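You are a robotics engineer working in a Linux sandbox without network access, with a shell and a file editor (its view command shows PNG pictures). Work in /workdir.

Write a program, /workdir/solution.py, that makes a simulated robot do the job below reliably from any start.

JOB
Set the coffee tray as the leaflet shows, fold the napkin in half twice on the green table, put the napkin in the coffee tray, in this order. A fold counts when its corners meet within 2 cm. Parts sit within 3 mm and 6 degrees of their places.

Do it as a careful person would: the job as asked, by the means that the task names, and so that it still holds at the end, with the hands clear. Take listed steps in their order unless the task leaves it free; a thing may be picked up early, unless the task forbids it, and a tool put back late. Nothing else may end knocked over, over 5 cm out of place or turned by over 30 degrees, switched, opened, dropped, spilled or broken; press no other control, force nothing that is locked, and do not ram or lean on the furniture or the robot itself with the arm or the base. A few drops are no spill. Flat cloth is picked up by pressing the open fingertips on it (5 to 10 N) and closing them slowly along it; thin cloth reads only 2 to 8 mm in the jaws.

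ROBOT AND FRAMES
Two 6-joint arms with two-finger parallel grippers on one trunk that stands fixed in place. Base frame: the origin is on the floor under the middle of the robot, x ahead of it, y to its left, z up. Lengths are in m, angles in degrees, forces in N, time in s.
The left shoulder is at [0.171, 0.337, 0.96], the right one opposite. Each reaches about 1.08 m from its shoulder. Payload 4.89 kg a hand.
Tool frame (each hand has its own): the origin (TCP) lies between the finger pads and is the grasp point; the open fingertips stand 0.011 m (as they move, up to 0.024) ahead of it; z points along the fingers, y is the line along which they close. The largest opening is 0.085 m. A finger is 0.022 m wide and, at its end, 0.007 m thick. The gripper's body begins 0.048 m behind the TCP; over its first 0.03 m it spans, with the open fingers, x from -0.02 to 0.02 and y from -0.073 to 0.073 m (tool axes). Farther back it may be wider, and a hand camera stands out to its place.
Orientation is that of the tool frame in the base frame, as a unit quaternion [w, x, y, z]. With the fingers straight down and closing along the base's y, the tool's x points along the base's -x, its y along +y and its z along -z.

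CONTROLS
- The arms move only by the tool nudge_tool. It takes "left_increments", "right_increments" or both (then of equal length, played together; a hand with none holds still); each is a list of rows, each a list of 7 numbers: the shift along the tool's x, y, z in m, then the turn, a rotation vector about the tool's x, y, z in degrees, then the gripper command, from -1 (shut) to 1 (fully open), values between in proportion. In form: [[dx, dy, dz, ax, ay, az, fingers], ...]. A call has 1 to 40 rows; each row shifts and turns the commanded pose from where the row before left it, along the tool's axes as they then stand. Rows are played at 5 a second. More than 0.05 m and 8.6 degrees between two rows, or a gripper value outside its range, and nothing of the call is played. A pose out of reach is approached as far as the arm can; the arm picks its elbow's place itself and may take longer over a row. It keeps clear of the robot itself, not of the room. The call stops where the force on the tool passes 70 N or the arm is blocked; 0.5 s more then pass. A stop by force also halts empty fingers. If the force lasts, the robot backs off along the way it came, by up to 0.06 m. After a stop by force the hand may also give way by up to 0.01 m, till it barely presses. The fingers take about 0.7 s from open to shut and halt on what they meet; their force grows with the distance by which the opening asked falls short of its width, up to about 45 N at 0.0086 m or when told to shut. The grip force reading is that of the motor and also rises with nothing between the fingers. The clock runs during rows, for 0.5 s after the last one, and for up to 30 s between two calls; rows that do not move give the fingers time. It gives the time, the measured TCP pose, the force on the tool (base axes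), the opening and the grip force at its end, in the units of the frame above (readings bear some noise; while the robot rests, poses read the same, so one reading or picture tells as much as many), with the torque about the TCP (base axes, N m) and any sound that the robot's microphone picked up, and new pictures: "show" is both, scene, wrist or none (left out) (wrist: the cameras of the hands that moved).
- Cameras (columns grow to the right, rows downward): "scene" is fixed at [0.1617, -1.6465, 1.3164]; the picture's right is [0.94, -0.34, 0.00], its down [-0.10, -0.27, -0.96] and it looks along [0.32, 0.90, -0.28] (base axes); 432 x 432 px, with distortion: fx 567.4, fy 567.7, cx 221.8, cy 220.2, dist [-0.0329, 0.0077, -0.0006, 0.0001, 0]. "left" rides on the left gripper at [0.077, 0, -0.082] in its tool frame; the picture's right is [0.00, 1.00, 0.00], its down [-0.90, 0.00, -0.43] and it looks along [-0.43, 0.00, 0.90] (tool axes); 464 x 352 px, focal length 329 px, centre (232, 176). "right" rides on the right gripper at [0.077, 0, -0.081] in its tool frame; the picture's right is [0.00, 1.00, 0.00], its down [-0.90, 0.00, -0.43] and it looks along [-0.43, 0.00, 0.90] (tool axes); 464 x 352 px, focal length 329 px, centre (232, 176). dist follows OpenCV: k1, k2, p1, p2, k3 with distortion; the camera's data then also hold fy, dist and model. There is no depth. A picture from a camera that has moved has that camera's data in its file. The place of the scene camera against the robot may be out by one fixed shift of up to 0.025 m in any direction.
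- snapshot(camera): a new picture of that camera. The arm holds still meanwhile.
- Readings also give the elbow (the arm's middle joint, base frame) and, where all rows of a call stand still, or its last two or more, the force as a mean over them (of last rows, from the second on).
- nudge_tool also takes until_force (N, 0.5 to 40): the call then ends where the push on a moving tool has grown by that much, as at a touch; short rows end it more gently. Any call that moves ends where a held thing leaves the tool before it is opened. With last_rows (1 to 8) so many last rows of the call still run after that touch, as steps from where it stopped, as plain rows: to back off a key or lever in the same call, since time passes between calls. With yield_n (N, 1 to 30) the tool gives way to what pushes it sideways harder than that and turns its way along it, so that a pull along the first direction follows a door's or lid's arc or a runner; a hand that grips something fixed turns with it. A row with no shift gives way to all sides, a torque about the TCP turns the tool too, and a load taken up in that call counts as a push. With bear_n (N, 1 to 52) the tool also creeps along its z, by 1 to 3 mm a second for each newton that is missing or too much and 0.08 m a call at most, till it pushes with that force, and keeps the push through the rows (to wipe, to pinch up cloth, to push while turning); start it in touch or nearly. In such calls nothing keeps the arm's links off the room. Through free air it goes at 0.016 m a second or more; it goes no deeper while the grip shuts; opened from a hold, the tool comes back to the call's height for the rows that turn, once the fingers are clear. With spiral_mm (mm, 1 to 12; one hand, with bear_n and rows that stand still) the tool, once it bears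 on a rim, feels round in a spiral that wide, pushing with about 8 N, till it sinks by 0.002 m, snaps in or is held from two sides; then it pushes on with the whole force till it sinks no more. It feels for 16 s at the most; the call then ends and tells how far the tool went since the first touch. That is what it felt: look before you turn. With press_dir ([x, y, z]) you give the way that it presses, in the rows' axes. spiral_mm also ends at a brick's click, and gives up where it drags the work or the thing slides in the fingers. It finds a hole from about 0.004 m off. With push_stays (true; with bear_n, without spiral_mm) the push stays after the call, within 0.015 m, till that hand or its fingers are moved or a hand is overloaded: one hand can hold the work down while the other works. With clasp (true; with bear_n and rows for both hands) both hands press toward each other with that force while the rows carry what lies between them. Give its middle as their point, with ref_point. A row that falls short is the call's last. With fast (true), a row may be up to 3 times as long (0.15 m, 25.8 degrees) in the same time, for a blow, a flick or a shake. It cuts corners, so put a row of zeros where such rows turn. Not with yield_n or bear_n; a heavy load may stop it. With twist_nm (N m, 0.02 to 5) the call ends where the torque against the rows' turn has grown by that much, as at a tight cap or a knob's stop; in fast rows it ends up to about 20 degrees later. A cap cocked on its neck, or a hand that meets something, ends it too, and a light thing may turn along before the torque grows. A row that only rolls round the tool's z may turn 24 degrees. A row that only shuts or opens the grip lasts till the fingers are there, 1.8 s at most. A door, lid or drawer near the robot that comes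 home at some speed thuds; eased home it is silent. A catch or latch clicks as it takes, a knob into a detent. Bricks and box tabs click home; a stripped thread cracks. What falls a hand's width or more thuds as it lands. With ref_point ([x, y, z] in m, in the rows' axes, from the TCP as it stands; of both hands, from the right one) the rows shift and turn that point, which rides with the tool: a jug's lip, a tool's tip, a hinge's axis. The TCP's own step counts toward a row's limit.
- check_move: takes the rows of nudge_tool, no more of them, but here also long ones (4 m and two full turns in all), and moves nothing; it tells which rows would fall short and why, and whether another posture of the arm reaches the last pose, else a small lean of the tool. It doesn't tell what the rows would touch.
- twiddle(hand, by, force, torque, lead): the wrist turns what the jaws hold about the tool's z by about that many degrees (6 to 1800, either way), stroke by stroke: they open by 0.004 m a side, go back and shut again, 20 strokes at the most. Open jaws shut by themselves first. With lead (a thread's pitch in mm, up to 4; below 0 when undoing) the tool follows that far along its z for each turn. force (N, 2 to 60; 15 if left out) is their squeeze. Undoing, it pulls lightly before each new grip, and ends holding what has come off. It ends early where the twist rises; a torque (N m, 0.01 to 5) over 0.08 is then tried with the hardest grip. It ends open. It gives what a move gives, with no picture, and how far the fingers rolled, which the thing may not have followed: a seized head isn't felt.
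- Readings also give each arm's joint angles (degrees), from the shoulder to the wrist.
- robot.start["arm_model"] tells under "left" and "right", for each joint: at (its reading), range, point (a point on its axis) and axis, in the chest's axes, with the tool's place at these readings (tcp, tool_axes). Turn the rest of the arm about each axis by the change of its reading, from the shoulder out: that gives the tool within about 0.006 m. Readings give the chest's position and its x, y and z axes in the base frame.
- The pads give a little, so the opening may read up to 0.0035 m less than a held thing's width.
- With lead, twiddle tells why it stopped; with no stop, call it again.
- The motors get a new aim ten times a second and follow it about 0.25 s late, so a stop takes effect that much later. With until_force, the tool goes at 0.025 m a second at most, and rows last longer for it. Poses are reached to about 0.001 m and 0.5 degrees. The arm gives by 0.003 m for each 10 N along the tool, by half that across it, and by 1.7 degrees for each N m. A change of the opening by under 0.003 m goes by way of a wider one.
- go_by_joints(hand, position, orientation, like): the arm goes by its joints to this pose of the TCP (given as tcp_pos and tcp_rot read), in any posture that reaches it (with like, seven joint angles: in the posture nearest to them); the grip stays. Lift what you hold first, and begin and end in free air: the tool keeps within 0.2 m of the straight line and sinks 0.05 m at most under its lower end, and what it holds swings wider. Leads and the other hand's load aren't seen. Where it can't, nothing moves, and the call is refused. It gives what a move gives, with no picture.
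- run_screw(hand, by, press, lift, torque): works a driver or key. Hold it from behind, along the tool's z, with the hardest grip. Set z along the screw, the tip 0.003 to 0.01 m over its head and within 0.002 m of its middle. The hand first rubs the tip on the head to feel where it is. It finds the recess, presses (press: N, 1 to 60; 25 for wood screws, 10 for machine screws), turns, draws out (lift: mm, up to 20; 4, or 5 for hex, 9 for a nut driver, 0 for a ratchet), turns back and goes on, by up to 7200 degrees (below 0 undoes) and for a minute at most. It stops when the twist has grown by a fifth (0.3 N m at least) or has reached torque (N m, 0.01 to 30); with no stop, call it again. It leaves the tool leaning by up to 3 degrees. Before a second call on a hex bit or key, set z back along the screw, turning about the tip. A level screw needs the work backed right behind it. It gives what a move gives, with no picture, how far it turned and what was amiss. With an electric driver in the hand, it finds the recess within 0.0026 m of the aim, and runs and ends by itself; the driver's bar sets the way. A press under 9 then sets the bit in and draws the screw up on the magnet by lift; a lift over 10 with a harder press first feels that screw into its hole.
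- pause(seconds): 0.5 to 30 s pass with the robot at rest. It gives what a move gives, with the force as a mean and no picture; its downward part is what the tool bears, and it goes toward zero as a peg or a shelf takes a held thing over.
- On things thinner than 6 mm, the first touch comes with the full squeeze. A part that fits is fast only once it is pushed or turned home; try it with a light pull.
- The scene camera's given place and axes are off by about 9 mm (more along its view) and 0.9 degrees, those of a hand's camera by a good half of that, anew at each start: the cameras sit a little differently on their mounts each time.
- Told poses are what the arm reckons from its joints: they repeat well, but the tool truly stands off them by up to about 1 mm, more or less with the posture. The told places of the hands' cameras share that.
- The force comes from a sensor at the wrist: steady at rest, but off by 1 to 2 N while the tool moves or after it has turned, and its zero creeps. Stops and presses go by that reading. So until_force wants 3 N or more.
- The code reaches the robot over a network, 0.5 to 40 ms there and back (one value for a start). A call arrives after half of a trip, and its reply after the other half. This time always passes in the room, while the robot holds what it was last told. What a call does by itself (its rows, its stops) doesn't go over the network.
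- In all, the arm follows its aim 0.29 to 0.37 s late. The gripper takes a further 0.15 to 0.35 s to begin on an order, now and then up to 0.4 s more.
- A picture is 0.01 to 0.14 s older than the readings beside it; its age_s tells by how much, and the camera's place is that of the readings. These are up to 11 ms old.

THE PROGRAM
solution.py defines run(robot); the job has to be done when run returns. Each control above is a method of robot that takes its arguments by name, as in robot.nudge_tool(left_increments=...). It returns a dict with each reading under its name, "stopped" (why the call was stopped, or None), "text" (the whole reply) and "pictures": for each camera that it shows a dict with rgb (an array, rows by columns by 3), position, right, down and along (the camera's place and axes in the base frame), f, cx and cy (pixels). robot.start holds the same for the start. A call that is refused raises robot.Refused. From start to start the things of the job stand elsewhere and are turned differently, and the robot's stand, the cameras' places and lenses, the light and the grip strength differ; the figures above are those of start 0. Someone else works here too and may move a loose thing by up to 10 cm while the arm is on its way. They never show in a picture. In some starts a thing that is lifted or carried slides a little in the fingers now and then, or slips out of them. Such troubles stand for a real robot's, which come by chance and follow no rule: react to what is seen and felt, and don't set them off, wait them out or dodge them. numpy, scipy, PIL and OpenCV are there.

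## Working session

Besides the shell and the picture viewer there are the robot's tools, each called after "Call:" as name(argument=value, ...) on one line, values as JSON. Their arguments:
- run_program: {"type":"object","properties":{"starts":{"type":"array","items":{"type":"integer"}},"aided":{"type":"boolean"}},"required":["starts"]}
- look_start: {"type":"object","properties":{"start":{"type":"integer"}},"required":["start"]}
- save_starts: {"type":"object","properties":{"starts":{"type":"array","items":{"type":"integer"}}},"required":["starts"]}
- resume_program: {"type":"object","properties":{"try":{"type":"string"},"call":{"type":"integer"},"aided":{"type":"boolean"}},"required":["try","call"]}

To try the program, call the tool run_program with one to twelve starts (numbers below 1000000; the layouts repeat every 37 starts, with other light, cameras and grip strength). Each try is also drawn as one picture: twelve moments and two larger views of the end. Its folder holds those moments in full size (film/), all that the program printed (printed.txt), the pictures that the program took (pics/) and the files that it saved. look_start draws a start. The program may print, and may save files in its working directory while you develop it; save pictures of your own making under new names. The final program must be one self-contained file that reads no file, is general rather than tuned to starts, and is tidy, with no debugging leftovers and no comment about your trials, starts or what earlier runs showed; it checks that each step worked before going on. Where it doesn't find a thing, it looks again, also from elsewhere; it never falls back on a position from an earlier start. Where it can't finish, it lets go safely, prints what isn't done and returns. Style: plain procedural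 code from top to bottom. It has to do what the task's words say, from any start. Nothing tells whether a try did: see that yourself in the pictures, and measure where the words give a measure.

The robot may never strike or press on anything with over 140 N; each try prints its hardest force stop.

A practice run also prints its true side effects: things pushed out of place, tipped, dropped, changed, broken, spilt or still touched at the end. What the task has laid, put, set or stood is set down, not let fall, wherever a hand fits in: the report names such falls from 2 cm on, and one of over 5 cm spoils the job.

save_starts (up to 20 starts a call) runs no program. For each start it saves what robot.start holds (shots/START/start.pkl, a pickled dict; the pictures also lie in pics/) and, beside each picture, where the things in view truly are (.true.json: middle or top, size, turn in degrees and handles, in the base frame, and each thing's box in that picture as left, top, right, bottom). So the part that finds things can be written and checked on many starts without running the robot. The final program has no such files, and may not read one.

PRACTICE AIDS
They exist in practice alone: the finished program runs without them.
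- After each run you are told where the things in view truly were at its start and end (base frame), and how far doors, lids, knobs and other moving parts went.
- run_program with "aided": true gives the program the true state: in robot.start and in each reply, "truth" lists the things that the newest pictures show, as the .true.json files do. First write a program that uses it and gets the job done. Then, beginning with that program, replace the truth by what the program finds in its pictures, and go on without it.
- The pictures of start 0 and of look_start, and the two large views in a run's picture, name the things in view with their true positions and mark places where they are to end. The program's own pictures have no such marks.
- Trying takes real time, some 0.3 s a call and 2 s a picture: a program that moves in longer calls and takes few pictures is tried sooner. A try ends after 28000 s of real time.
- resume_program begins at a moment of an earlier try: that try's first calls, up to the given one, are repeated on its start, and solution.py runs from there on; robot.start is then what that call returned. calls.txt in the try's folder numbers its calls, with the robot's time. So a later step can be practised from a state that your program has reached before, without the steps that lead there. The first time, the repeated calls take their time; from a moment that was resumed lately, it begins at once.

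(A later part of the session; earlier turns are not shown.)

```bash
cd /workdir; cat src/a_core.py src/e_cloth.py
```

```text
"""Set the coffee tray, fold the napkin twice and lay it in the tray.

Everything is found with the hand cameras, which are first calibrated on the napkin's checks. The right hand sets the
parts in the leaflet's order; the left hand passes it those that are out of its reach. Both hands fold the napkin, and
the right hand lays it in the tray's recess. `run`, at the end of this file, lists the steps.

Lengths are in metres and angles in degrees, in the robot's base frame.
"""
from itertools import product

import cv2
import numpy as np
from scipy.optimize import least_squares
from scipy.spatial.transform import Rotation

EX, EY, EZ = np.eye(3)
RING = np.array([(np.cos(angle), np.sin(angle), 0) for angle in np.radians(np.arange(0, 360, 5))])

# The robot. REACH is the longest span from shoulder to wrist that is asked of an arm.
SIDE = {"left": 1, "right": -1}
OTHER = {"left": "right", "right": "left"}
SHOULDER = {hand: np.array([0.06, 0.42 * side, 0.96]) for hand, side in SIDE.items()}
WRIST_LENGTH = 0.242
OPEN = 0.085
REACH = 0.80
CAMERA_PLACE = np.array([0.077, 0.0, -0.082])
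CAMERA_ALONG = np.array([-0.43, 0.0, 0.903])
TILTS = {"right": (0, 7, 14, 21), "left": (0, 7, 14, 21, 28, 35, 42)}

# Heights over the floor.
TABLE_Z = 0.74
CLOTH_Z = 0.7412
TRAY_FLOOR_Z = 0.746
TRAY_TOP_Z = 0.758
TRAVEL_Z = 0.89

# The tray in its own frame.
TRAY_HALF = np.array([0.138, 0.143])
RECESS = np.array([0.031, -0.031])
RECESS_HALF = np.array([0.098, 0.103])
POCKET_RADIUS = 0.025

# The leaflet's steps: the part, its place in the tray and the height of its foot there.
LEAFLET = [
    ("sugar pot", (0.075, 0.108), TRAY_FLOOR_Z),
    ("lid", (0.075, 0.108), TRAY_FLOOR_Z + 0.039),
    ("carafe", (-0.015, 0.108), TRAY_FLOOR_Z),
    ("beaker", (-0.103, 0.0947), TRAY_FLOOR_Z),
    ("beaker", (-0.103, 0.0), TRAY_FLOOR_Z),
    ("beaker", (-0.103, -0.0947), TRAY_FLOOR_Z),
]

# Each part: its colour, its height and the radius of its top; the width and height of the hold, and how far
# the fingertips reach past it; the opening at which the fingertips bear on its top.
PARTS = {
    "sugar pot": dict(colour="clay", height=0.0455, mouth=0.024, width=0.048, hold=0.034, past=0.012, press=0.036),
    "lid": dict(colour="clay", height=0.030, mouth=0.008, width=0.017, hold=0.024, past=0.006, press=0.0),
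    "carafe": dict(colour="blue", height=0.0855, mouth=0.0175, width=0.048, hold=0.037, past=0.010, press=0.022),
    "beaker": dict(colour="white", height=0.0555, mouth=0.024, width=0.048, hold=0.038, past=0.015, press=0.036),
}
PART_RADIUS = 0.0245
CARAFE_OUTLINE = [(0.0, 0.024), (0.045, 0.024), (0.072, 0.0155), (0.0855, 0.0175)]

# How clearly a part must show in a picture, from 0 to 1, to count as found.
CLEAR = 0.62

# The napkin's side, spread and folded twice; the opening from which it is pinched up; how far it is slid over the
# table's edge to be taken there, and how far short of that edge the fingertips close; how far the creased side
# springs back when it is folded over.
NAPKIN = 0.303
SQUARE = 0.145
PINCH = 0.046
OVERHANG = 0.025
SHORT = 0.004
SPRING_BACK = 0.007

# The robot's newest readings and what has been found and done so far; filled by `run`.
state = {}


# ---------------------------------------------------------------- geometry

def norm(vector, axis=None):
    return np.linalg.norm(vector, axis=axis)


def unit(vectors):
    return vectors / np.maximum(norm(vectors, -1)[..., None], 1e-9)


def turn(axis, degrees):
    return Rotation.from_rotvec(np.radians(degrees) * np.asarray(axis, float)).as_matrix()


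def heading(vector):
    return np.degrees(np.arctan2(vector[1], vector[0]))


def direction(degrees):
    return turn(EZ, degrees)[:, 0]


def at_height(point, z):
    return np.array([point[0], point[1], z])


def downward(yaw=0.0, tilt=0.0):
    """Fingers down, leaning toward the heading `yaw`; the camera sits behind them."""
    return turn(EZ, yaw) @ turn(EY, 180 - tilt)


def tip_lead(opening):
    """How far the fingertips stand ahead of the TCP."""
    return float(np.interp(opening, [0.02, 0.04, 0.06, OPEN], [0.024, 0.0222, 0.0187, 0.011]))


def tips_at(point, rotation, width):
    """The TCP's place when the lowest edge of the fingertips is at this point."""
    return point - rotation[:, 2] * tip_lead(width) + 0.011 * rotation[:, 0] * np.clip(20 * rotation[2, 0], -1, 1)


def from_shoulder(hand, point):
    return heading(np.asarray(point)[:2] - SHOULDER[hand][:2])


def arm_heading(hand, position, rotation):
    """Where the arm's first joint points in a pose."""
    wrist = position - WRIST_LENGTH * rotation[:, 2] - SHOULDER[hand]
    return heading(wrist) + SIDE[hand] * np.degrees(np.arcsin(0.134 / max(norm(wrist[:2]), 0.135)))


def stretch(hand, position, rotation):
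    """The span from shoulder to wrist that a pose asks of the arm."""
    outward = direction(arm_heading(hand, position, rotation))
    link = unit(np.cross(rotation[:, 2], np.cross(EZ, outward)))
    joint = position - WRIST_LENGTH * rotation[:, 2] - 0.1 * link - SHOULDER[hand]
    return np.hypot(joint @ outward, joint[2])


def yaw_of(hand, position, rotation):
    """The hand's heading in a pose, counted within the half turn that the wrist has to either side."""
    middle = arm_heading(hand, position, rotation)
    return middle + (heading(rotation[:, 2] * abs(rotation[2, 0]) - rotation[:, 0]) - middle + 180) % 360 - 180


def in_tray(place, z, tray=None):
    x, y, yaw = state["tray"] if tray is None else tray
    return np.array([x, y, 0]) + turn(EZ, yaw) @ at_height(place, z)


def outside(points, middle, yaw, half):
    """How far points lie outside a turned rectangle; below zero inside it."""
    return (abs((points[..., :2] - middle[:2]) @ turn(EZ, yaw)[:2, :2]) - half).max(-1)


def off_tray(points):
    return outside(points, state["tray"], state["tray"][2], TRAY_HALF)


def on_ground(points):
    """The feet of parts that would stand at these points: on the table, on the tray or in the next place to fill."""
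    in_recess = outside(points, in_tray(RECESS, 0), state["tray"][2], RECESS_HALF) < -0.015
    z = np.where(in_recess, TRAY_FLOOR_Z, np.where(off_tray(points) < 0, TRAY_TOP_Z, TABLE_Z))
    for _, place, level in LEAFLET[len(state["placed"]):][:1]:
        z = np.where(norm((points - in_tray(place, 0))[..., :2], -1) < 0.006, level, z)
    return np.concatenate([points[..., :2], z[..., None]], -1)


# ------------------------------------------------------------------ motion

def pose(hand):
    return state["pose"][hand]


def opening(hand):
    return state["reply"][hand + "_gripper_width"]


def take_reply(reply, asked):
    """Keep the newest readings and an estimate of each hand's commanded pose."""
    state["reply"] = reply
    for hand in SIDE:
        position = np.array(reply[hand + "_tcp_pos"], float)
        rotation = Rotation.from_quat(np.roll(reply[hand + "_tcp_rot"], -1)).as_matrix()
        if hand in asked and not reply["stopped"]:
            shift = position - asked[hand][0]
            twist = Rotation.from_matrix(asked[hand][1].T @ rotation).as_rotvec()
            if norm(shift) < 0.0015 and norm(twist) < 0.012:
                position = asked[hand][0] + 0.35 * shift
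                rotation = asked[hand][1] @ Rotation.from_rotvec(0.35 * twist).as_matrix()
        state["pose"][hand] = position, rotation


def play(paths, **options):
    """Run each hand through its list of (position, rotation, opening); tell why it stopped, if it did."""
    length = len(next(iter(paths.values())))
    for first in range(0, length, 38):
        rows, asked = {}, {}
        for hand, path in paths.items():
            position, rotation = pose(hand)
            rows[hand + "_increments"] = []
            for goal, aim, width in path[first:first + 38]:
                rows[hand + "_increments"].append([
                    *(rotation.T @ (goal - position)).tolist(),
                    *Rotation.from_matrix(rotation.T @ aim).as_rotvec(degrees=True).tolist(),
                    float(np.clip(2 * width / OPEN - 1, -1, 1))])
                position, rotation = goal, aim
            asked[hand] = position, rotation
            state["grip"][hand] = width
        take_reply(state["robot"].nudge_tool(**rows, **options), asked)
        dbg_call(asked, options)  #DBG
        if state["reply"]["stopped"]:
            return state["reply"]["stopped"]
        if not options and any(norm(pose(hand)[0] - asked[hand][0]) > 0.015 for hand in paths):
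            return "out of reach"
    return None


def line(start, end, count):
    """`count` even steps from one (position, rotation, opening) to another."""
    twist = Rotation.from_matrix(start[1].T @ end[1]).as_rotvec()
    return [(start[0] + (end[0] - start[0]) * t, start[1] @ Rotation.from_rotvec(twist * t).as_matrix(),
             start[2] + (end[2] - start[2]) * t) for t in np.arange(1, count + 1) / count]


def route(stops, step=0.04, swing=7.5, rows=1, hold=0):
    """Paths for the hands through their lists of stops; None keeps what the stop before had."""
    paths = {hand: [] for hand in stops}
    last = {hand: (*pose(hand), state["grip"][hand]) for hand in stops}
    for goals in zip(*stops.values()):
        goals = {hand: tuple(old if new is None else np.asarray(new, float) for old, new in zip(last[hand], goal))
                 for hand, goal in zip(stops, goals)}
        count = rows
        for hand, goal in goals.items():
            angle = np.degrees(Rotation.from_matrix(last[hand][1].T @ goal[1]).magnitude())
            count = max(count, int(np.ceil(max(norm(goal[0] - last[hand][0]) / step, angle / swing))))
        for hand in stops:
            paths[hand] += line(last[hand], goals[hand], count)
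        last = goals
    return {hand: path + path[-1:] * hold for hand, path in paths.items()}


def try_move(stops, step=0.04, swing=7.5, rows=1, hold=0, **options):
    return play(route(stops, step, swing, rows, hold), **options)


def move(stops, **options):
    stopped = try_move(stops, **options)
    if stopped:
        raise RuntimeError("a move was cut short: " + stopped)


def way_to(hand, position, rotation, width=None, over=TRAVEL_Z):
    """Stops that lead up over the things on the table, across and down, turning the wrist through its middle."""
    start = pose(hand)[0]
    first, last = (at_height(point, max(over, point[2])) for point in (start, position))
    yaws = yaw_of(hand, *pose(hand)), yaw_of(hand, position, rotation)
    stops = [(first, None, None)] if start[2] < over - 0.002 else []
    if abs(yaws[0] - yaws[1]) > 150:
        stops.append(((first + last) / 2, downward(np.mean(yaws), 10), width))
    stops.append((last, rotation, width))
    if position[2] < over - 0.002:
        stops.append((position, None, None))
    return stops


def rest_place(hand):
    return np.array([0.5, 0.62 * SIDE[hand], 1.0])


def park(hand):
    if norm(pose(hand)[0] - rest_place(hand)) > 0.02:
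        move({hand: way_to(hand, rest_place(hand), downward(), OPEN)}, step=0.048, swing=8.4)


# -------------------------------------------------------------- the napkin

def cloth_corners(views, middle, from_x=0.0):
    """Corners of the cloth that lies about a place, beyond `from_x`: near left, near right, far right, far left.

    A corner that is hidden or out of view is NaN.
    """
    plan = grid(middle, 0.25, CLOTH_Z, 0.001)
    mask = cloth_mask(views, plan) & (plan[..., 0] > max(from_x, state["edge"] + 0.004))
    if mask.sum() < 3000:
        return None
    contours = cv2.findContours(mask.astype(np.uint8), cv2.RETR_EXTERNAL, cv2.CHAIN_APPROX_NONE)[0]
    columns, rows = max(contours, key=len)[:, 0].T
    rim = plan[rows, columns, :2]
    middle, yaw, sides = box_around(rim)
    axes = turn(EZ, yaw)[:2, :2]
    corners = []
    for signs in np.array([(-1, 1), (-1, -1), (1, -1), (1, 1)]):
        inward = sides / 2 - (rim - middle) @ axes * signs
        inward = inward[(inward < np.minimum(0.08, sides / 2 + 0.01)).all(1)]
        if not len(inward):
            return None
        tip = inward[inward.sum(1).argmin()]
        lines = []
        for k in (0, 1):
            side = inward[inward[:, 1 - k] - tip[1 - k] > abs(inward[:, k] - tip[k]) + 0.004]
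            lines.append(np.polyfit(side[:, 1 - k], side[:, k], 1) if len(side) > 15 else (0, tip[k]))
        meeting = np.linalg.solve([[1, -lines[0][0]], [-lines[1][0], 1]], [lines[0][1], lines[1][1]])
        corner = at_height(middle + axes @ ((sides / 2 - meeting) * signs), CLOTH_Z)
        corners.append(corner if mosaic(views, "red", corner + 0.006 * RING[None])[1].min() > 0.5 else corner * np.nan)
    return np.array(corners)


def cloth_sides(corners):
    """Lengths of the near, right, far and left sides."""
    return norm(corners - np.roll(corners, -1, 0), 1)


def is_spread(corners):
    return abs(cloth_sides(corners) - NAPKIN).max() < 0.025


def is_strip(corners):
    return abs(cloth_sides(corners) - [NAPKIN, NAPKIN / 2] * 2).max() < 0.025


def is_square(corners):
    return abs(cloth_sides(corners) - NAPKIN / 2).max() < 0.025


def look_at_cloth(middle, distance, wanted):
    """The cloth's corners, looked for again from farther off and from aside until `wanted` agrees with them."""
    hand = "right" if middle[1] < 0.1 else "left"
    park(OTHER[hand])
    views = []
    for farther, yaw in ((0, 0), (0.1, 0), (0, 40)):
        views.append(look_at(hand, at_height(middle, CLOTH_Z) + 0.02 * EX, distance + farther, -SIDE[hand] * yaw, -20))
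        corners = cloth_corners(views, middle)
        dbg_cloth(corners)  #DBG
        if corners is not None and not np.isnan(corners).any() and wanted(corners):
            return corners
        box = napkin_box(views)
        middle = middle if box is None else box[0]
    return None


def work_cloth(stops, holding=True, **options):
    """Move while touching or holding the cloth; its shifting may stop a call, which then goes on."""
    paths = route(stops, **options)
    for _ in range(6):
        stopped = play(paths)
        if holding and min(opening(hand) for hand in paths) < 0.0007:
            raise RuntimeError("the napkin slipped from the fingers")
        if not stopped:
            return
        if "held thing" not in stopped:
            break
        hand, (position, rotation) = next((hand, pose(hand)) for hand in paths)
        reached = np.argmin([norm(goal - position) + 0.05 * norm(aim - rotation) for goal, aim, _ in paths[hand]])
        paths = {hand: path[reached + 1:] or path[-1:] for hand, path in paths.items()}
    raise RuntimeError("a move with the napkin was cut short: " + stopped)


def shifted(hands, shift, width=None):
    return {hand: [(pose(hand)[0] + shift, None, width)] for hand in hands}


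def pinching(point, rotation):
    """The stop that puts the shut fingertips at a point."""
    return point - rotation[:, 2] * tip_lead(0), rotation, 0


def joined(stops):
    """One list of stops for each hand from a series of single stops."""
    stops = list(stops)
    return {hand: [stop[hand][0] for stop in stops] for hand in stops[0]}


def release(hands, width, away):
    work_cloth(shifted(hands, 0, width), False, rows=2, hold=2)
    work_cloth(shifted(hands, away), False, step=0.01)
    work_cloth(shifted(hands, EZ * 0.09), False)


def bearing(hands, force):
    """The reading at which hands that are now in free air will bear with this force; the zero shifts as they turn."""
    return float(max(1, force + np.mean([state["reply"][hand + "_ft_force"][2] for hand in hands])))


def slide_cloth(start, end, yaw, turned):
    """Bear on the cloth with the open fingertips and slide it over the table, turning it as it goes."""
    rotations = [downward(yaw), downward(yaw + 1.015 * turned)]
    spans = {hand: max(stretch(hand, at_height(point, TABLE_Z + 0.02), rotations[0]) for point in (start, end))
             for hand in SIDE}
    hand = "right" if spans["right"] < spans["left"] + 0.1 else "left"
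    touching = tips_at(at_height(start, TABLE_Z + 0.008), rotations[0], 0.08)
    park(OTHER[hand])
    move({hand: way_to(hand, touching + EZ * 0.052, rotations[0], 0.08)}, hold=1)
    force = bearing([hand], 6)
    work_cloth({hand: [(touching, None, None)]}, False, step=0.02, hold=1)
    try_move(shifted([hand], 0), rows=8, bear_n=force)
    dbg("RES bear", pose(hand)[0], state["reply"][hand + "_ft_force"])  #DBG
    work_cloth({hand: [(at_height(end, pose(hand)[0][2]), rotations[1], None)]}, False, step=0.01, swing=5, hold=2)
    work_cloth(shifted([hand], EZ * 0.06), False, step=0.02)


def pinch_up():
    """Press the open fingertips on flat cloth and close them slowly along it; tell whether both hands hold it."""
    force = bearing(SIDE, 6)
    low = TABLE_Z + 0.005 + tip_lead(PINCH)
    move({hand: [(at_height(pose(hand)[0], low), None, None)] for hand in SIDE}, step=0.02, hold=1)
    try_move(shifted(SIDE, 0), rows=5, bear_n=force)
    for _ in range(4):
        state["grip"].update({hand: min(PINCH, opening(hand)) for hand in SIDE})
        rows = max(1, round(max(state["grip"].values()) / 0.005))
        if not try_move(shifted(SIDE, 0, 0), rows=rows, hold=1, bear_n=force):
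            break
    try_move(shifted(SIDE, EZ * 0.0025, 0), hold=3)
    try_move(shifted(SIDE, EZ * 0.012, 0), step=0.003, hold=1)
    dbg("RES pinch", [opening(hand) for hand in SIDE])  #DBG
    return all(opening(hand) > 0.001 for hand in SIDE)


def take_by_sides():
    """Pinch up the middle of both side edges, after drawing the napkin nearer if they are out of reach."""
    middle = at_height(state["napkin"][0], CLOTH_Z)
    for _ in range(5):
        corners = look_at_cloth(middle, 0.48, is_spread)
        if corners is None:
            raise RuntimeError("the napkin does not lie spread out")
        middle, ends = corners.mean(0), {"left": corners[[0, 3]].mean(0), "right": corners[[1, 2]].mean(0)}
        yaw = heading(ends["left"] - ends["right"])
        spots = {hand: at_height(ends[hand] - SIDE[hand] * 0.015 * direction(yaw), TRAVEL_Z + 0.02) for hand in SIDE}
        excess = max(stretch(hand, spot, downward()) for hand, spot in spots.items()) - REACH
        if excess > 0:
            slide_cloth(middle - EX * 0.08, middle - EX * (0.1 + excess), 0, 0)
            middle = middle - EX * (0.02 + excess)
            continue
        for hand in sorted(spots, key=lambda hand: norm(pose(hand)[0] - middle)):
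            move({hand: way_to(hand, spots[hand], downward(yaw - 90 + SIDE[hand] * 90), PINCH)}, hold=1)
        again = cloth_corners([look(hand) for hand in SIDE], middle)
        dbg_cloth(again)  #DBG
        if again is None or (norm(again - corners, 1) < 0.012).sum() < 2:
            continue
        if pinch_up():
            return
        move(shifted(SIDE, 0, PINCH), rows=4)
        move(shifted(SIDE, EZ * 0.12))
    raise RuntimeError("the napkin could not be pinched up")


def first_fold():
    """Lift the napkin by its side edges till its halves hang together, and lay it down toward the robot."""
    take_by_sides()
    left, right = (pose(hand)[0] for hand in SIDE)
    y = max((left[1] + right[1]) / 2, state["tray"][1] + TRAY_HALF[1] + 0.18)
    crease = np.array([min(state["edge"] + 0.1, 0.71), y, TABLE_Z + 0.012])

    def held(ahead, up, pitch):
        return {hand: [pinching(crease + [ahead, side * norm(left - right) / 2, up],
                                turn(EY, pitch) @ downward(side * 90))] for hand, side in SIDE.items()}

    work_cloth(shifted(SIDE, EZ * 0.12, 0), step=0.02)
    work_cloth(held(0.18, 0.178, -10), step=0.02, swing=5, hold=4)
    dbg_rel("free", at_height(crease + [.18, 0, 0], .74))  #DBG
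    work_cloth(held(0.18, 0.153, -10), step=0.012, hold=2)
    work_cloth(joined(held(0.17 * share, 0.128 * share, 15 * share - 25) for share in np.linspace(1, 0, 19)),
               step=0.012, hold=1)
    release(SIDE, 0.025, np.array([-0.025, 0, 0.05]))
    strip = look_at_cloth(crease + EX * NAPKIN / 4, 0.36, is_strip)
    if strip is None:
        raise RuntimeError("the first fold did not come out even")
    return strip


def quarter_turn(corners, goal):
    """Give the folded cloth a quarter turn to the left while sliding its middle to a goal."""
    yaw = heading(corners[0] + corners[3] - corners[1] - corners[2]) - 90
    slide_cloth(corners.mean(0), goal, yaw - 45 * is_square(corners), 90 - yaw)


def bring_to_edge(corners, length, y):
    """Turn the folded cloth to the left and slide it till its near end juts over the table's edge."""
    goal = np.array([state["edge"] - OVERHANG + length / 2, y, CLOTH_Z])
    quarter_turn(corners, goal - EX * 0.002)
    for _ in range(4):
        corners = look_at_cloth(goal + EX * 0.02, 0.36, lambda found: abs(cloth_sides(found)[2] - NAPKIN / 2) < 0.03)
        if corners is None:
            break
        far = corners[2:].mean(0)
        yaw = heading(corners[2] + corners[3] - corners[0] - corners[1])
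        middle = far - direction(yaw) * length / 2
        dbg("RES at edge", _mm(middle - goal), round(yaw, 1))  #DBG
        if abs(middle[0] - goal[0]) < 0.006 and abs(middle[1] - y) < 0.015 and abs(yaw) < (3 if length > 0.2 else 6):
            return corners
        slide_cloth(middle, goal + EX * 0.003, yaw + 90 * (length > 0.2), -yaw)
    raise RuntimeError("the folded napkin could not be slid to the table's edge")


def upper_side(rotation):
    return rotation[:, 1] * np.sign(rotation[2, 1])


def clamp_at_edge(jaws):
    """Close the jaws on cloth that droops over the table's edge; `jaws` holds each hand's y and rotation.

    The lower finger rises straight up along the edge, so that it lifts the cloth and does not fold it under.
    """
    def lower_tip(back, z, width):
        return {hand: [(np.array([state["edge"] - back, y, z]) + upper_side(rotation) * width / 2
                        - rotation[:, 2] * tip_lead(width), rotation, width)] for hand, (y, rotation) in jaws.items()}

    below = TABLE_Z - 0.036
    for hand, (stop,) in lower_tip(0.07, TABLE_Z + 0.08, 0.08).items():
        move({hand: way_to(hand, *stop)})
    move(lower_tip(0.07, below, 0.08), step=0.025)
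    move(lower_tip(0.011, below, 0.08), step=0.015, hold=1)
    widths = np.linspace(0.076, 0, 20)
    backs = np.interp(widths, [0, 0.024, 0.08], [SHORT, 0.009, 0.011])
    heights = np.interp(widths, [0, 0.024, 0.08], [TABLE_Z + 0.004, TABLE_Z + 0.002, below])
    work_cloth(joined(map(lower_tip, backs, heights, widths)), False, hold=4)
    dbg("RES clamp", [opening(hand) for hand in jaws], [state["reply"][hand + "_ft_force"] for hand in jaws])  #DBG
    if min(opening(hand) for hand in jaws) < 0.001:
        raise RuntimeError("the napkin's edge was missed")


def jaw(hand, pitch):
    """Jaws that close across the strip's end, splayed outward so that both hands fit side by side."""
    return turn(EY, pitch) @ turn(EX, -SIDE[hand] * 16) @ downward(-SIDE[hand] * 90)


def second_fold(strip):
    """Turn the strip to point away from the robot, take its near end in both hands and lay it on the far end."""
    y = max(state["tray"][1] + TRAY_HALF[1] + 0.2, -0.02)
    corners = bring_to_edge(strip, NAPKIN, y)
    edge = state["edge"]
    ys = {"left": corners[0, 1] - 0.022, "right": corners[0, 1] - 0.128}
    clamp_at_edge({hand: (ys[hand], jaw(hand, -58)) for hand in SIDE})

    def tips(hand, x, z, pitch, aside=0.0):
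        return pinching(np.array([x, ys[hand] + aside, z]), jaw(hand, pitch))

    radius, apex = NAPKIN / 2 - OVERHANG + SHORT, edge + 0.03
    rise = [(edge - 0.005, TABLE_Z + 0.03, -55), (apex - 0.045, TABLE_Z + 0.9 * radius, -25),
            (apex, TABLE_Z + radius + 0.012, -5)]
    work_cloth({hand: [tips(hand, *stop) for stop in rise] for hand in SIDE}, step=0.012, swing=5, hold=2)
    far = cloth_corners([look(hand) for hand in SIDE], np.array([apex + 0.1, y]), apex + 0.08)
    dbg_cloth(far)  #DBG
    if far is None or np.isnan(far[3]).any():
        raise RuntimeError("the strip's far end was not seen")
    end, aside = far[3, 0] - OVERHANG - 0.009, corners[3, 1] - corners[0, 1]
    for pitch in (15, 10, 5, 0, -5):
        if all(stretch(hand, *tips(hand, end + 0.03, TABLE_Z + 0.05, pitch, aside)[:2]) < REACH for hand in SIDE):
            break
    dbg("RES apex", "held", 0.021, "end", end, "aside", aside, "pitch", pitch)  #DBG
    spans = {"left": end - apex, "right": end - apex + SPRING_BACK}
    arc = {hand: [] for hand in SIDE}
    for hand, share in product(SIDE, np.arange(1, 13) / 12):
        ahead, up = np.sin(share * np.pi / 2), np.cos(share * np.pi / 2)
        bulge = 0.7 + 0.3 / (ahead + up)
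        x, z = apex + spans[hand] * bulge * ahead, TABLE_Z + 0.017 + (radius - 0.005) * bulge * up
        arc[hand].append(tips(hand, x, z, -5 + (pitch + 5) * share, aside * share))
    work_cloth(arc, hold=2)
    release(SIDE, 0.018, np.array([0.024, 0, 0.032]))
    square = look_at_cloth(np.array([end + OVERHANG - NAPKIN / 4, y]), 0.32, is_square)
    if square is None:
        raise RuntimeError("the second fold did not come out even")
    return square


def lay_in_tray(square):
    """Turn the folded napkin's loose ends to the robot, take it by them, let it hang and lay it into the recess."""
    halfway = square.mean(0) - EX * 0.03
    quarter_turn(square, halfway)
    square = look_at_cloth(halfway, 0.32, is_square)
    if square is None:
        raise RuntimeError("the folded napkin did not turn evenly")
    look_at_tray()
    corners = bring_to_edge(square, SQUARE, state["tray"][1] + TRAY_HALF[1] + 0.15)
    free = corners[2:, 0].mean() - state["edge"] + SHORT
    park("left")
    clamp_at_edge({"right": (corners[:2, 1].mean() - 0.015, downward(0, 70) @ turn(EZ, 90))})
    start = pose("right")[0] + pose("right")[1][:, 2] * tip_lead(0)

    def tips(point, yaw, tilt):
        return pinching(point, downward(yaw, tilt) @ turn(EZ, 90))

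    quarter = np.radians(np.linspace(5, 90, 16))
    work_cloth({"right": [tips(start + [0.7 * free * (1 - np.cos(angle)), 0, (free + 0.02) * np.sin(angle)],
                               0, 70 - 50 * angle / quarter[-1]) for angle in quarter]})
    work_cloth(shifted(["right"], EZ * 0.11), step=0.025, hold=2)

    def over_recess(before, up, tilt):
        return tips(in_tray(RECESS + [0.009, before - 0.053], TRAY_FLOOR_Z + up), 90 + state["tray"][2], tilt)

    work_cloth({"right": [over_recess(0.135, 0.24, 20)]}, step=0.025, swing=5, hold=3)
    dbg_truth("hang")  #DBG
    work_cloth({"right": [over_recess(0.135, free + 0.005, 20)]}, step=0.02, hold=2)
    # The cloth is drawn taut and a little past its place, so that its corners land pointing outward.
    sweep = [(0.085, free - 0.012, 35), (0.03, 0.085, 55), (-0.004, 0.052, 60), (-0.008, 0.035, 55), (0, 0.011, 47)]
    work_cloth({"right": [over_recess(*stop) for stop in sweep]}, step=0.009, hold=1)
    dbg_truth("laid")  #DBG
    rotation = pose("right")[1]
    work_cloth(shifted(["right"], upper_side(rotation) * 0.008, 0.02), False, rows=3)
    release(["right"], 0.02, -rotation[:, 2] * 0.05)
```

```bash
cd /workdir; cat src/d_parts.py src/d_right.py src/z_main.py
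```

```text
# ------------------------------------------------------------ the coffee set

def obstacles(but=None):
    """Rows of x, y and top height for the parts that stand about."""
    feet = [(part["kind"], part["foot"]) for part in state["loose"] if part is not but]
    feet += [(kind, in_tray(place, z)) for kind, place, z in state["placed"]]
    return np.array([foot + EZ * PARTS[kind]["height"] for kind, foot in feet] + [[9, 9, 0]])


def hand_points(width):
    """Points on the outside of the fingers, the gripper's body and its camera, in the tool frame."""
    points = [(x, side * (width / 2 + 0.007 + 0.024 * depth ** 0.7), tip_lead(width) * (1 - depth) - 0.048 * depth)
              for x in (-0.012, 0, 0.012) for side in (1, -1) for depth in np.linspace(0, 1, 6)]
    points += [(x, y, -0.05) for x in (-0.02, 0.02) for y in np.linspace(-0.07, 0.07, 7)]
    points += [(x, y, -0.08) for x in (-0.04, 0.04) for y in (-0.04, 0, 0.04)]
    points += [(x, y, z) for x, z in ((0.05, -0.075), (0.075, -0.065), (0.1, -0.06), (0.112, -0.09))
               for y in (-0.025, 0, 0.025)]
    return np.array(points)


def clearance(position, rotation, width, tops):
    points = (position + hand_points(width) @ rotation.T)[:, None]
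    beside = norm(points[..., :2] - tops[:, :2], 2) - PART_RADIUS
    above = points[..., 2] - tops[:, 2]
    return np.where(above > 0, np.hypot(np.maximum(beside, 0), above), beside).min()


def hold_position(kind, foot, rotation):
    """Where the TCP is when the hand holds a part that stands on this foot."""
    part = PARTS[kind]
    lean = np.hypot(*rotation[:2, 2])
    return foot + EZ * (part["hold"] + 0.008 * lean) - rotation[:, 2] * (tip_lead(part["width"]) - part["past"])


def plan_hold(hand, kind, foot, tilts, tops, play_room=0.024):
    """The best way to have the hand round a part, as (merit, yaw, tilt), or None."""
    outward = from_shoulder(hand, foot)
    plans = []
    for tilt in tilts:
        for swing in range(-90, 91, 10):
            rotation = downward(outward + swing, tilt)
            position = hold_position(kind, foot, rotation)
            if stretch(hand, position, rotation) < REACH:
                room = clearance(position, rotation, PARTS[kind]["width"] + play_room, tops)
                if room > 0.003:
                    plans.append((min(room, 0.018) - 0.0003 * tilt - 0.00004 * abs(swing), outward + swing, tilt))
    return max(plans, default=None)


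def plan_place(part, tilts, play_room=0.014):
    """The best way to have the right hand round a part that stands in the next place to fill, or None."""
    foot, tops = in_tray(*LEAFLET[len(state["placed"])][1:]), obstacles(part)
    return plan_hold("right", part["kind"], foot, tilts, tops[norm(tops[:, :2] - foot[:2], 1) > 0.02], play_room)


def plan_pick(hand, part):
    """The best way to take a part, with the right hand at a tilt that also serves in the tray, or None."""
    tilts = [tilt for tilt in TILTS[hand] if hand == "left" or plan_place(part, [tilt])]
    if not tilts:
        raise RuntimeError(f"the place of the {part['kind']} cannot be reached")
    return plan_hold(hand, part["kind"], part["foot"], tilts, obstacles(part))


def pick(hand, part):
    """Take a part from where it stands; give the hand's tilt, or None where it is not held."""
    kind, width = part["kind"], PARTS[part["kind"]]["width"]
    park(OTHER[hand])
    for _ in range(4):
        plan = plan_pick(hand, part)
        if plan is None:
            return None
        rotation = downward(*plan[1:])
        above = hold_position(kind, part["foot"], rotation) + EZ * 0.09
        move({hand: way_to(hand, above, rotation, OPEN)}, hold=1)
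        view = look(hand)
        foot, clear = locate(view, kind, part["foot"], 0.015)
        if clear < 0.55:
            dbg("RES not there", kind, clear, foot, part["foot"])  #DBG
            find_again(hand, part, part["foot"])
            return None
        if any(sure > 0.75 and not is_known(other) for sure, _, other in find_parts(view, PARTS)):
            dbg("RES stranger", find_parts(view, PARTS))  #DBG
            state["loose"] = []
            return None
        shift, part["foot"] = norm(foot - part["foot"]), foot
        if shift < 0.005:
            break
    dbg_found(hand, part, clear, plan)  #DBG
    position = hold_position(kind, part["foot"], rotation)
    move({hand: [(position + EZ * 0.07, None, width + 0.024)]}, step=0.02)
    if not try_move({hand: [(position, None, None)]}, step=0.01, hold=1, until_force=8):
        move({hand: [(None, None, width - 0.011)]}, rows=5, hold=2)
        dbg_held(hand, "gripped")  #DBG
        if abs(opening(hand) + 0.0007 - width) < 0.004:
            return plan[2]
    let_go(hand, width)
    find_again(hand, part, part["foot"])
    return None


def let_go(hand, width):
    move({hand: [(None, None, width + 0.014)]}, rows=3, hold=2)
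    move({hand: [(pose(hand)[0] + EZ * 0.045, None, None)]}, step=0.012)
    move({hand: [(at_height(pose(hand)[0], max(TRAVEL_Z, pose(hand)[0][2])), None, OPEN)]})


def held_foot(hand, kind):
    position, rotation = pose(hand)
    return position - hold_position(kind, np.zeros(3), rotation)


def set_down(hand, part):
    """Lower the held part until it stands, and let go."""
    foot = on_ground(held_foot(hand, part["kind"]))
    position = hold_position(part["kind"], foot, pose(hand)[1])
    try_move({hand: [(position - EZ * 0.004, None, None)]}, step=0.005, until_force=4)
    dbg_held(hand, "set down")  #DBG
    let_go(hand, PARTS[part["kind"]]["width"])
    part["foot"] = foot


def slide_in_fingers(view, kind):
    """How far the held part has slid down in the fingers."""
    slides = np.arange(-0.003, 0.034, 0.0005)
    strength = rim_strength(view, kind, held_foot(view["hand"], kind) - slides[:, None] * EZ)
    slide = slides[strength.argmax()]
    return slide if strength.max() > 0.28 and slide > (0.006 if kind == "lid" else 0.003) else 0.0


def low_way(hand, part, end, rotation):
    """The (foot, rotation) pairs that take the held part to a place: low, and round or over what stands about."""
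    kind, start, tops = part["kind"], part["foot"], obstacles(part)
    across = direction(heading(end - start) + 90)
    ways = []
    for share, aside in [(0.5, 0)] + [(share, aside) for share in (0.1, 0.3) for aside in (-0.1, -0.05, 0.05, 0.1)]:
        via = start + share * (end - start) + aside * across
        first, second = norm(via - start), norm(end - via)
        count = int((first + second) / 0.02) + 8
        gone = np.linspace(0, first + second, count + 1)
        feet = np.column_stack([np.interp(gone, [0, first, first + second], axis) for axis in zip(start, via, end)])
        aims = [pose(hand)[1]] + [aim for _, aim, _ in line((start, pose(hand)[1], 0), (end, rotation, 0), count)]
        for foot, aim in zip(feet, aims):
            ground = TRAY_TOP_Z if off_tray(foot) < 0.04 or kind != "lid" else TABLE_Z
            under = max([ground, *tops[norm(tops[:, :2] - foot[:2], 1) < 0.062, 2]])
            foot[2] = under + (0.016 if kind == "lid" else 0.024)
            while clearance(hold_position(kind, foot, aim), aim, PARTS[kind]["width"], tops) < 0.006:
                foot[2] += 0.01
        feet[:, 2] = (feet[:, 2] - 1.5 * np.maximum(abs(gone - gone[:, None]) - 0.02, 0)).max(1)
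        span = max(stretch(hand, hold_position(kind, foot, aim), aim) for foot, aim in zip(feet, aims))
        if not aside or span < REACH and via[0] > state["edge"] + 0.05:
            ways.append((gone[-1] * (feet[:, 2].mean() - TABLE_Z + 0.03), list(zip(feet, aims))))
    return min(ways, key=lambda way: way[0])[1]


def carry(hand, part, foot, rotation):
    """Bring the held part over a place; give how far it has slid in the fingers, or None where it did not arrive.

    A part that has slid far is set down to be taken anew; one that has slipped out is looked for.
    """
    kind, width = part["kind"], PARTS[part["kind"]]["width"]
    way = low_way(hand, part, foot, rotation)
    before_tray = max(1, sum(off_tray(foot) > 0.04 for foot, _ in way))
    slide = 0.0
    for leg in (way[:1], way[1:before_tray], way[before_tray:]):
        if not leg:
            continue
        stops = [(hold_position(kind, foot + EZ * slide, aim), aim, None) for foot, aim in leg]
        stopped = try_move({hand: stops}, step=0.012 if kind in ("lid", "carafe") else 0.022, hold=1)
        here = held_foot(hand, kind)
        if opening(hand) < width - 0.005:
            dbg("RES LOST", kind, here, stopped)  #DBG
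            let_go(hand, width)
            find_again(hand, part, here)
            return None
        slide = slide_in_fingers(look(hand), kind)
        dbg_held(hand, "carried %.1f" % (slide * 1000), new=False)  #DBG
        free = norm(obstacles(part)[:, :2] - here[:2], 1).min() > 0.06 and off_tray(here) > 0.03
        if stopped or slide > 0.012 and free:
            dbg("RES SLID", kind, stopped)  #DBG
            set_down(hand, part)
            return None
    return slide


def relay_spot(part, tilt):
    """A bare spot beside the napkin where the left hand can set a part down and the right hand can take it."""
    middle, yaw, sides = state["napkin"]
    tops = obstacles(part)
    spots = []
    for x in state["edge"] + np.arange(0.04, 0.3, 0.015):
        for y in middle[1] + np.arange(0.16, 0.42, 0.015):
            foot = np.array([x, y, TABLE_Z])
            if outside(foot, middle, yaw, sides / 2) > 0.036 and norm(tops[:, :2] - foot[:2], 1).min() > 0.066:
                spots.append((norm(foot - SHOULDER["right"]), x, y))
    plans = []
    for _, x, y in sorted(spots)[:40]:
        foot = np.array([x, y, TABLE_Z])
        take = plan_hold("right", part["kind"], foot, TILTS["right"], tops)
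        give = take and plan_hold("left", part["kind"], foot, [tilt], tops, 0.014)
        if give:
            plans.append((take[0] + min(give[0] + 0.0003 * tilt, 0.012), x, y, give[1]))
            if plans[-1][0] > 0.027:
                break
    if not plans:
        raise RuntimeError(f"there is no room to pass the {part['kind']} to the right hand")
    return max(plans)[1:]


def hand_over(part):
    """Move a part that the right hand cannot reach to where it can."""
    if plan_pick("left", part) is None:
        raise RuntimeError(f"the {part['kind']} cannot be reached")
    tilt = pick("left", part)
    if tilt is None:
        return
    x, y, yaw = relay_spot(part, tilt)
    if carry("left", part, np.array([x, y, TABLE_Z]), downward(yaw, tilt)) is not None:
        set_down("left", part)


def look_at_tray():
    """Look at the tray, which shifts easily, and note where it stands."""
    view = look_at("right", in_tray((0, 0.02), TRAY_TOP_Z), 0.36)
    tray, fit = fit_tray([view], state["tray"])
    if fit < 0.83:
        views = [view, look_at("right", in_tray((0, 0), TRAY_TOP_Z), 0.52, tilt=-5)]
        tray = find_tray(views)
        if tray is None:
            raise RuntimeError("the tray was not found again")
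        tray = fit_tray(views, tray, 0.02)[0]
    dbg("tray", tray, fit)  #DBG
    state["tray"] = tray
    return view


def press_home(part, foot):
    """Press a part into its place with the fingertips; give by how much it still stands too high."""
    kind, width = part["kind"], PARTS[part["kind"]]["press"]
    rotation = downward(*plan_place(part, TILTS["right"], 0)[1:])
    position = tips_at(foot + EZ * PARTS[kind]["height"], rotation, width)
    move({"right": way_to("right", position + EZ * 0.022, rotation, width)}, hold=1)
    try_move({"right": [(position - EZ * 0.006, None, None)]}, step=0.003, until_force=12)
    high = pose("right")[0][2] - position[2]
    dbg("RES press", kind, round(high * 1000, 1), state["reply"]["right_ft_force"], state["reply"]["stopped"])  #DBG
    move({"right": [(position + EZ * 0.04, None, None)]}, step=0.015)
    return high


def seat(part, place, z):
    """Take a part with the right hand and set it into its place; tell whether it sits there."""
    kind = part["kind"]
    tilt = pick("right", part)
    if tilt is None:
        return False
    foot = in_tray(place, z)
    rotation = downward(*plan_place(part, [tilt])[1:])
    slide = carry("right", part, foot, rotation)
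    if slide is None:
        return False
    position = hold_position(kind, foot + EZ * slide, rotation)
    try_move({"right": [(position - EZ * 0.004, None, None)]}, step=0.005, until_force=4)
    short = pose("right")[0][2] - position[2]
    dbg("RES insert", kind, round(short * 1000, 1), state["reply"]["right_ft_force"])  #DBG
    if short > 0.002:
        try_move({"right": [(None, None, None)]}, rows=5, bear_n=8, spiral_mm=4, press_dir=(-rotation[2]).tolist())
        dbg("RES spiral", kind, round((pose("right")[0][2] - position[2]) * 1000, 1), state["reply"]["stopped"])  #DBG
    dbg_held("right", "seated", foot)  #DBG
    let_go("right", PARTS[kind]["width"])
    view = look_at_tray()
    part["foot"] = in_tray(place, z)
    dbg_seated(view, kind, foot)  #DBG
    if short > 0.0012 or slide:
        high = press_home(part, part["foot"])
        view = look_at_tray()
        dbg_seated(view, kind, foot)  #DBG
        part["foot"] = in_tray(place, z + max(high, 0))
    seen, clear = locate(view, kind, part["foot"], 0.008)
    dbg("RES check", kind, round(clear, 2), _mm(seen - part["foot"]))  #DBG
    if clear < 0.4:
        find_again("right", part, foot)
        return False
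    return part["foot"][2] < z + 0.0025


def set_tray():
    for kind, place, z in LEAFLET:
        for _ in range(10):
            if not any(part["kind"] == kind for part in state["loose"]):
                survey_parts()
            parts = [part for part in state["loose"] if part["kind"] == kind]
            if not parts:
                raise RuntimeError(f"no {kind} was found standing on the table")
            part = min(parts, key=lambda part: norm(part["foot"] - SHOULDER["right"]))
            if off_tray(part["foot"]) < 0.04 and right_if_leaning(part, part["foot"], 12):
                continue
            if plan_pick("right", part) is None:
                hand_over(part)
            elif seat(part, place, z):
                state["placed"].append((kind, place, z))
                state["loose"] = [other for other in state["loose"] if other is not part]
                break
        else:
            raise RuntimeError(f"the {kind} could not be set in its place")


# ------------------------------------------------------- a part that fell over

def plan_righting(hand, kind, middle, axis, tops):
    """Holds on a part that lies or leans: their merit, the hand's pose, and its tilt once the part is upright."""
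    part = PARTS[kind]
    lean = np.degrees(np.arccos(axis[2]))
    hold = middle + axis * (part["hold"] - part["height"] / 2)
    plans = []
    choices = product((1, -1), range(-25, 26, 5), (0, -10, 10, -20, 20), (0, -12, 12), (0.012, 0.004))
    for side, tilt, roll, skew, past in choices:
        rotation = turn(axis, roll) @ downward(heading(side * axis) + skew, tilt)
        lead = tip_lead(part["width"]) - past
        position, after = hold - rotation[:, 2] * lead, tilt + side * lean
        twist = yaw_of(hand, position, rotation) - arm_heading(hand, position, rotation)
        if -25 < after < 96 and abs(twist) < 168 and stretch(hand, position + EZ * 0.05, rotation) < REACH:
            points = position + hand_points(part["width"] + 0.022) @ rotation.T
            over_ground = points[:, 2] - np.where(off_tray(points) < 0.004, TRAY_TOP_Z, TABLE_Z)
            room = min(clearance(position, rotation, part["width"] + 0.022, tops), over_ground.min() + 0.002, 0.01)
            if room > 0.002 and stretch(hand, position, rotation) < REACH:
                merit = room + past - 0.0002 * (abs(roll) + 2 * abs(skew)) - 0.00005 * (abs(tilt) + abs(after))
                plans.append(dict(merit=merit - 0.01 * norm(middle - SHOULDER[hand]), hand=hand, position=position,
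                                  rotation=rotation, lead=lead, tilt=after))
    return plans


def stand_up(part, middle, axis):
    """Take a fallen part across its body and stand it up by the table's edge, where the hand has room to lie level."""
    kind, width = part["kind"], PARTS[part["kind"]]["width"]
    tops = obstacles(part)
    plans = [plan for hand in SIDE for plan in plan_righting(hand, kind, middle, axis, tops)]
    if not plans:
        raise RuntimeError(f"the fallen {kind} cannot be reached")
    plan = max(plans, key=lambda plan: plan["merit"])
    dbg("RES righting", {k: v for k, v in plan.items() if k != "rotation"})  #DBG
    hand = plan["hand"]
    feet = [np.array([state["edge"] + 0.042, SIDE[hand] * y, TABLE_Z]) for y in np.arange(-0.06, 0.6, 0.01)]
    feet = [foot for foot in feet if off_tray(foot) > 0.06 and norm((tops - foot)[:, :2], 1).min() > 0.085]
    if not feet:
        raise RuntimeError(f"there is no room to stand the {kind} up")
    foot = min(feet, key=lambda foot: norm(foot - middle))
    park(OTHER[hand])
    move({hand: way_to(hand, plan["position"] + EZ * 0.06, plan["rotation"], width + 0.022)}, hold=1)
    if not try_move({hand: [(plan["position"], None, None)]}, step=0.01, hold=1, until_force=8):
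        move({hand: [(None, None, width - 0.011)]}, rows=5, hold=2)
    dbg_held(hand, "fallen gripped")  #DBG
    if abs(opening(hand) - width) < 0.004:
        passed = norm(tops[:, None, :2] - np.linspace(middle, foot, 30)[:, :2], 2).min(1) < 0.1
        stops = [(foot + EZ * (PARTS[kind]["hold"] + 0.025) - rotation[:, 2] * plan["lead"], rotation, None)
                 for rotation in (downward(0, min(plan["tilt"], 10)), downward(0, plan["tilt"]))]
        way = way_to(hand, *stops[0], over=max([TRAY_TOP_Z, *tops[passed, 2]]) + 0.055) + stops[1:]
        if not try_move({hand: way}, step=0.015, swing=6, hold=1):
            try_move({hand: [(stops[1][0] - EZ * 0.033, None, None)]}, step=0.005, until_force=4)
            middle = foot
        else:
            middle = pose(hand)[0]
        dbg_held(hand, "stood up")  #DBG
    let_go(hand, width)
    move({hand: [(None, downward(yaw_of(hand, *pose(hand))), None)]})
    part["foot"] = on_ground(middle)


def right_if_leaning(part, spot, least_lean):
    """Look closely at a place; if the part lies or leans there, stand it up and tell so."""
    kind = part["kind"]
    if kind == "lid":
        return False
    hand = min(SIDE, key=lambda hand: norm(spot - SHOULDER[hand]))
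    park(OTHER[hand])
    target = at_height(spot, TABLE_Z + 0.03)
    close = [look_at(hand, target, 0.26, from_shoulder(hand, spot) + swing, 10) for swing in (-70, 0, 70)]
    middle, axis, clear = fit_fallen(close, kind, target)
    dbg("RES fallen", kind, spot, middle, axis, clear)  #DBG
    if clear < (0.43 if kind == "beaker" else 0.33) or is_known(middle, part) or is_placed(middle - axis * 0.03):
        return False
    if np.degrees(np.arccos(axis[2])) < least_lean:
        return False
    stand_up(part, middle, axis)
    return True


def recover_fallen(part, views):
    """Try the places where the views suggest that a part has fallen over; tell whether it was found."""
    return any(right_if_leaning(part, spot, 0) for spot in fallen_spots(views, part["kind"], obstacles(part))[:3])


# ----------------------------------------------------------------- the job

def check_tray():
    """See that every part still stands in its place and that the napkin lies folded within the recess."""
    view = look_at_tray()
    dbg_truth("in tray")  #DBG
    plan = grid(in_tray(RECESS, 0), 0.16, TRAY_TOP_Z, 0.002)
    checks = plan[cv2.morphologyEx(mosaic([view], "red", plan)[0], cv2.MORPH_OPEN, np.ones((3, 3), np.uint8)) > 0.5]
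    if len(checks) < 200 or outside(checks, in_tray(RECESS, 0), state["tray"][2], RECESS_HALF).max() > 0.01:
        raise RuntimeError("the napkin does not lie within the tray's recess")
    dbg("RES final", np.sqrt(cloth_mask([view], plan).sum()) * 0.002)  #DBG
    if abs(np.sqrt(cloth_mask([view], plan).sum()) * 0.002 - NAPKIN / 2) > 0.011:
        raise RuntimeError("the napkin did not stay folded")
    for kind, place, z in LEAFLET[1:]:
        foot, clear = locate(view, kind, in_tray(place, z), 0.008)
        dbg("RES final", kind, round(clear, 2), _mm(foot - in_tray(place, z)))  #DBG
        if clear < 0.35 or norm(foot - in_tray(place, z)) > 0.005:
            raise RuntimeError(f"the {kind} was not seen in its place at the end")


def stand_down():
    """Lower whatever is held until it rests, let go and draw the hands back."""
    holding = [hand for hand in SIDE if opening(hand) > state["grip"][hand] + 0.001]
    if holding:
        drop = min(pose(hand)[0][2] for hand in holding) - TABLE_Z - 0.02
        try_move(shifted(holding, -EZ * max(drop, 0)), step=0.01, until_force=5)
    for hand in SIDE:
        if pose(hand)[0][2] < TRAVEL_Z - 0.002:
            try_move(shifted([hand], 0, min(OPEN, opening(hand) + 0.016)), rows=3, hold=2)
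            try_move(shifted([hand], -0.07 * pose(hand)[1][:, 2]), step=0.012)


def run(robot):
    state.update(robot=robot, pose={}, green={}, loose=[], placed=[], grip={hand: OPEN for hand in SIDE},
                 mount={hand: np.zeros(6) for hand in SIDE})
    take_reply(robot.start, {})
    dbg_begin(robot)  #DBG
    to_do = ["set the coffee tray", "fold the napkin twice", "lay the napkin in the tray"]
    try:
        survey_table()
        set_tray()
        to_do.pop(0)
        square = second_fold(first_fold())
        to_do.pop(0)
        lay_in_tray(square)
        check_tray()
        print("Done: the tray is set and the folded napkin lies in it.")
    except Exception as trouble:
        print(f"Stopped because {trouble}. Not done: {', '.join(to_do)}.")
        dbg("RES ERR", trouble)  #DBG
        stand_down()
    for hand in SIDE:
        try_move({hand: way_to(hand, rest_place(hand), downward(), OPEN)}, step=0.048, swing=8.4)
```

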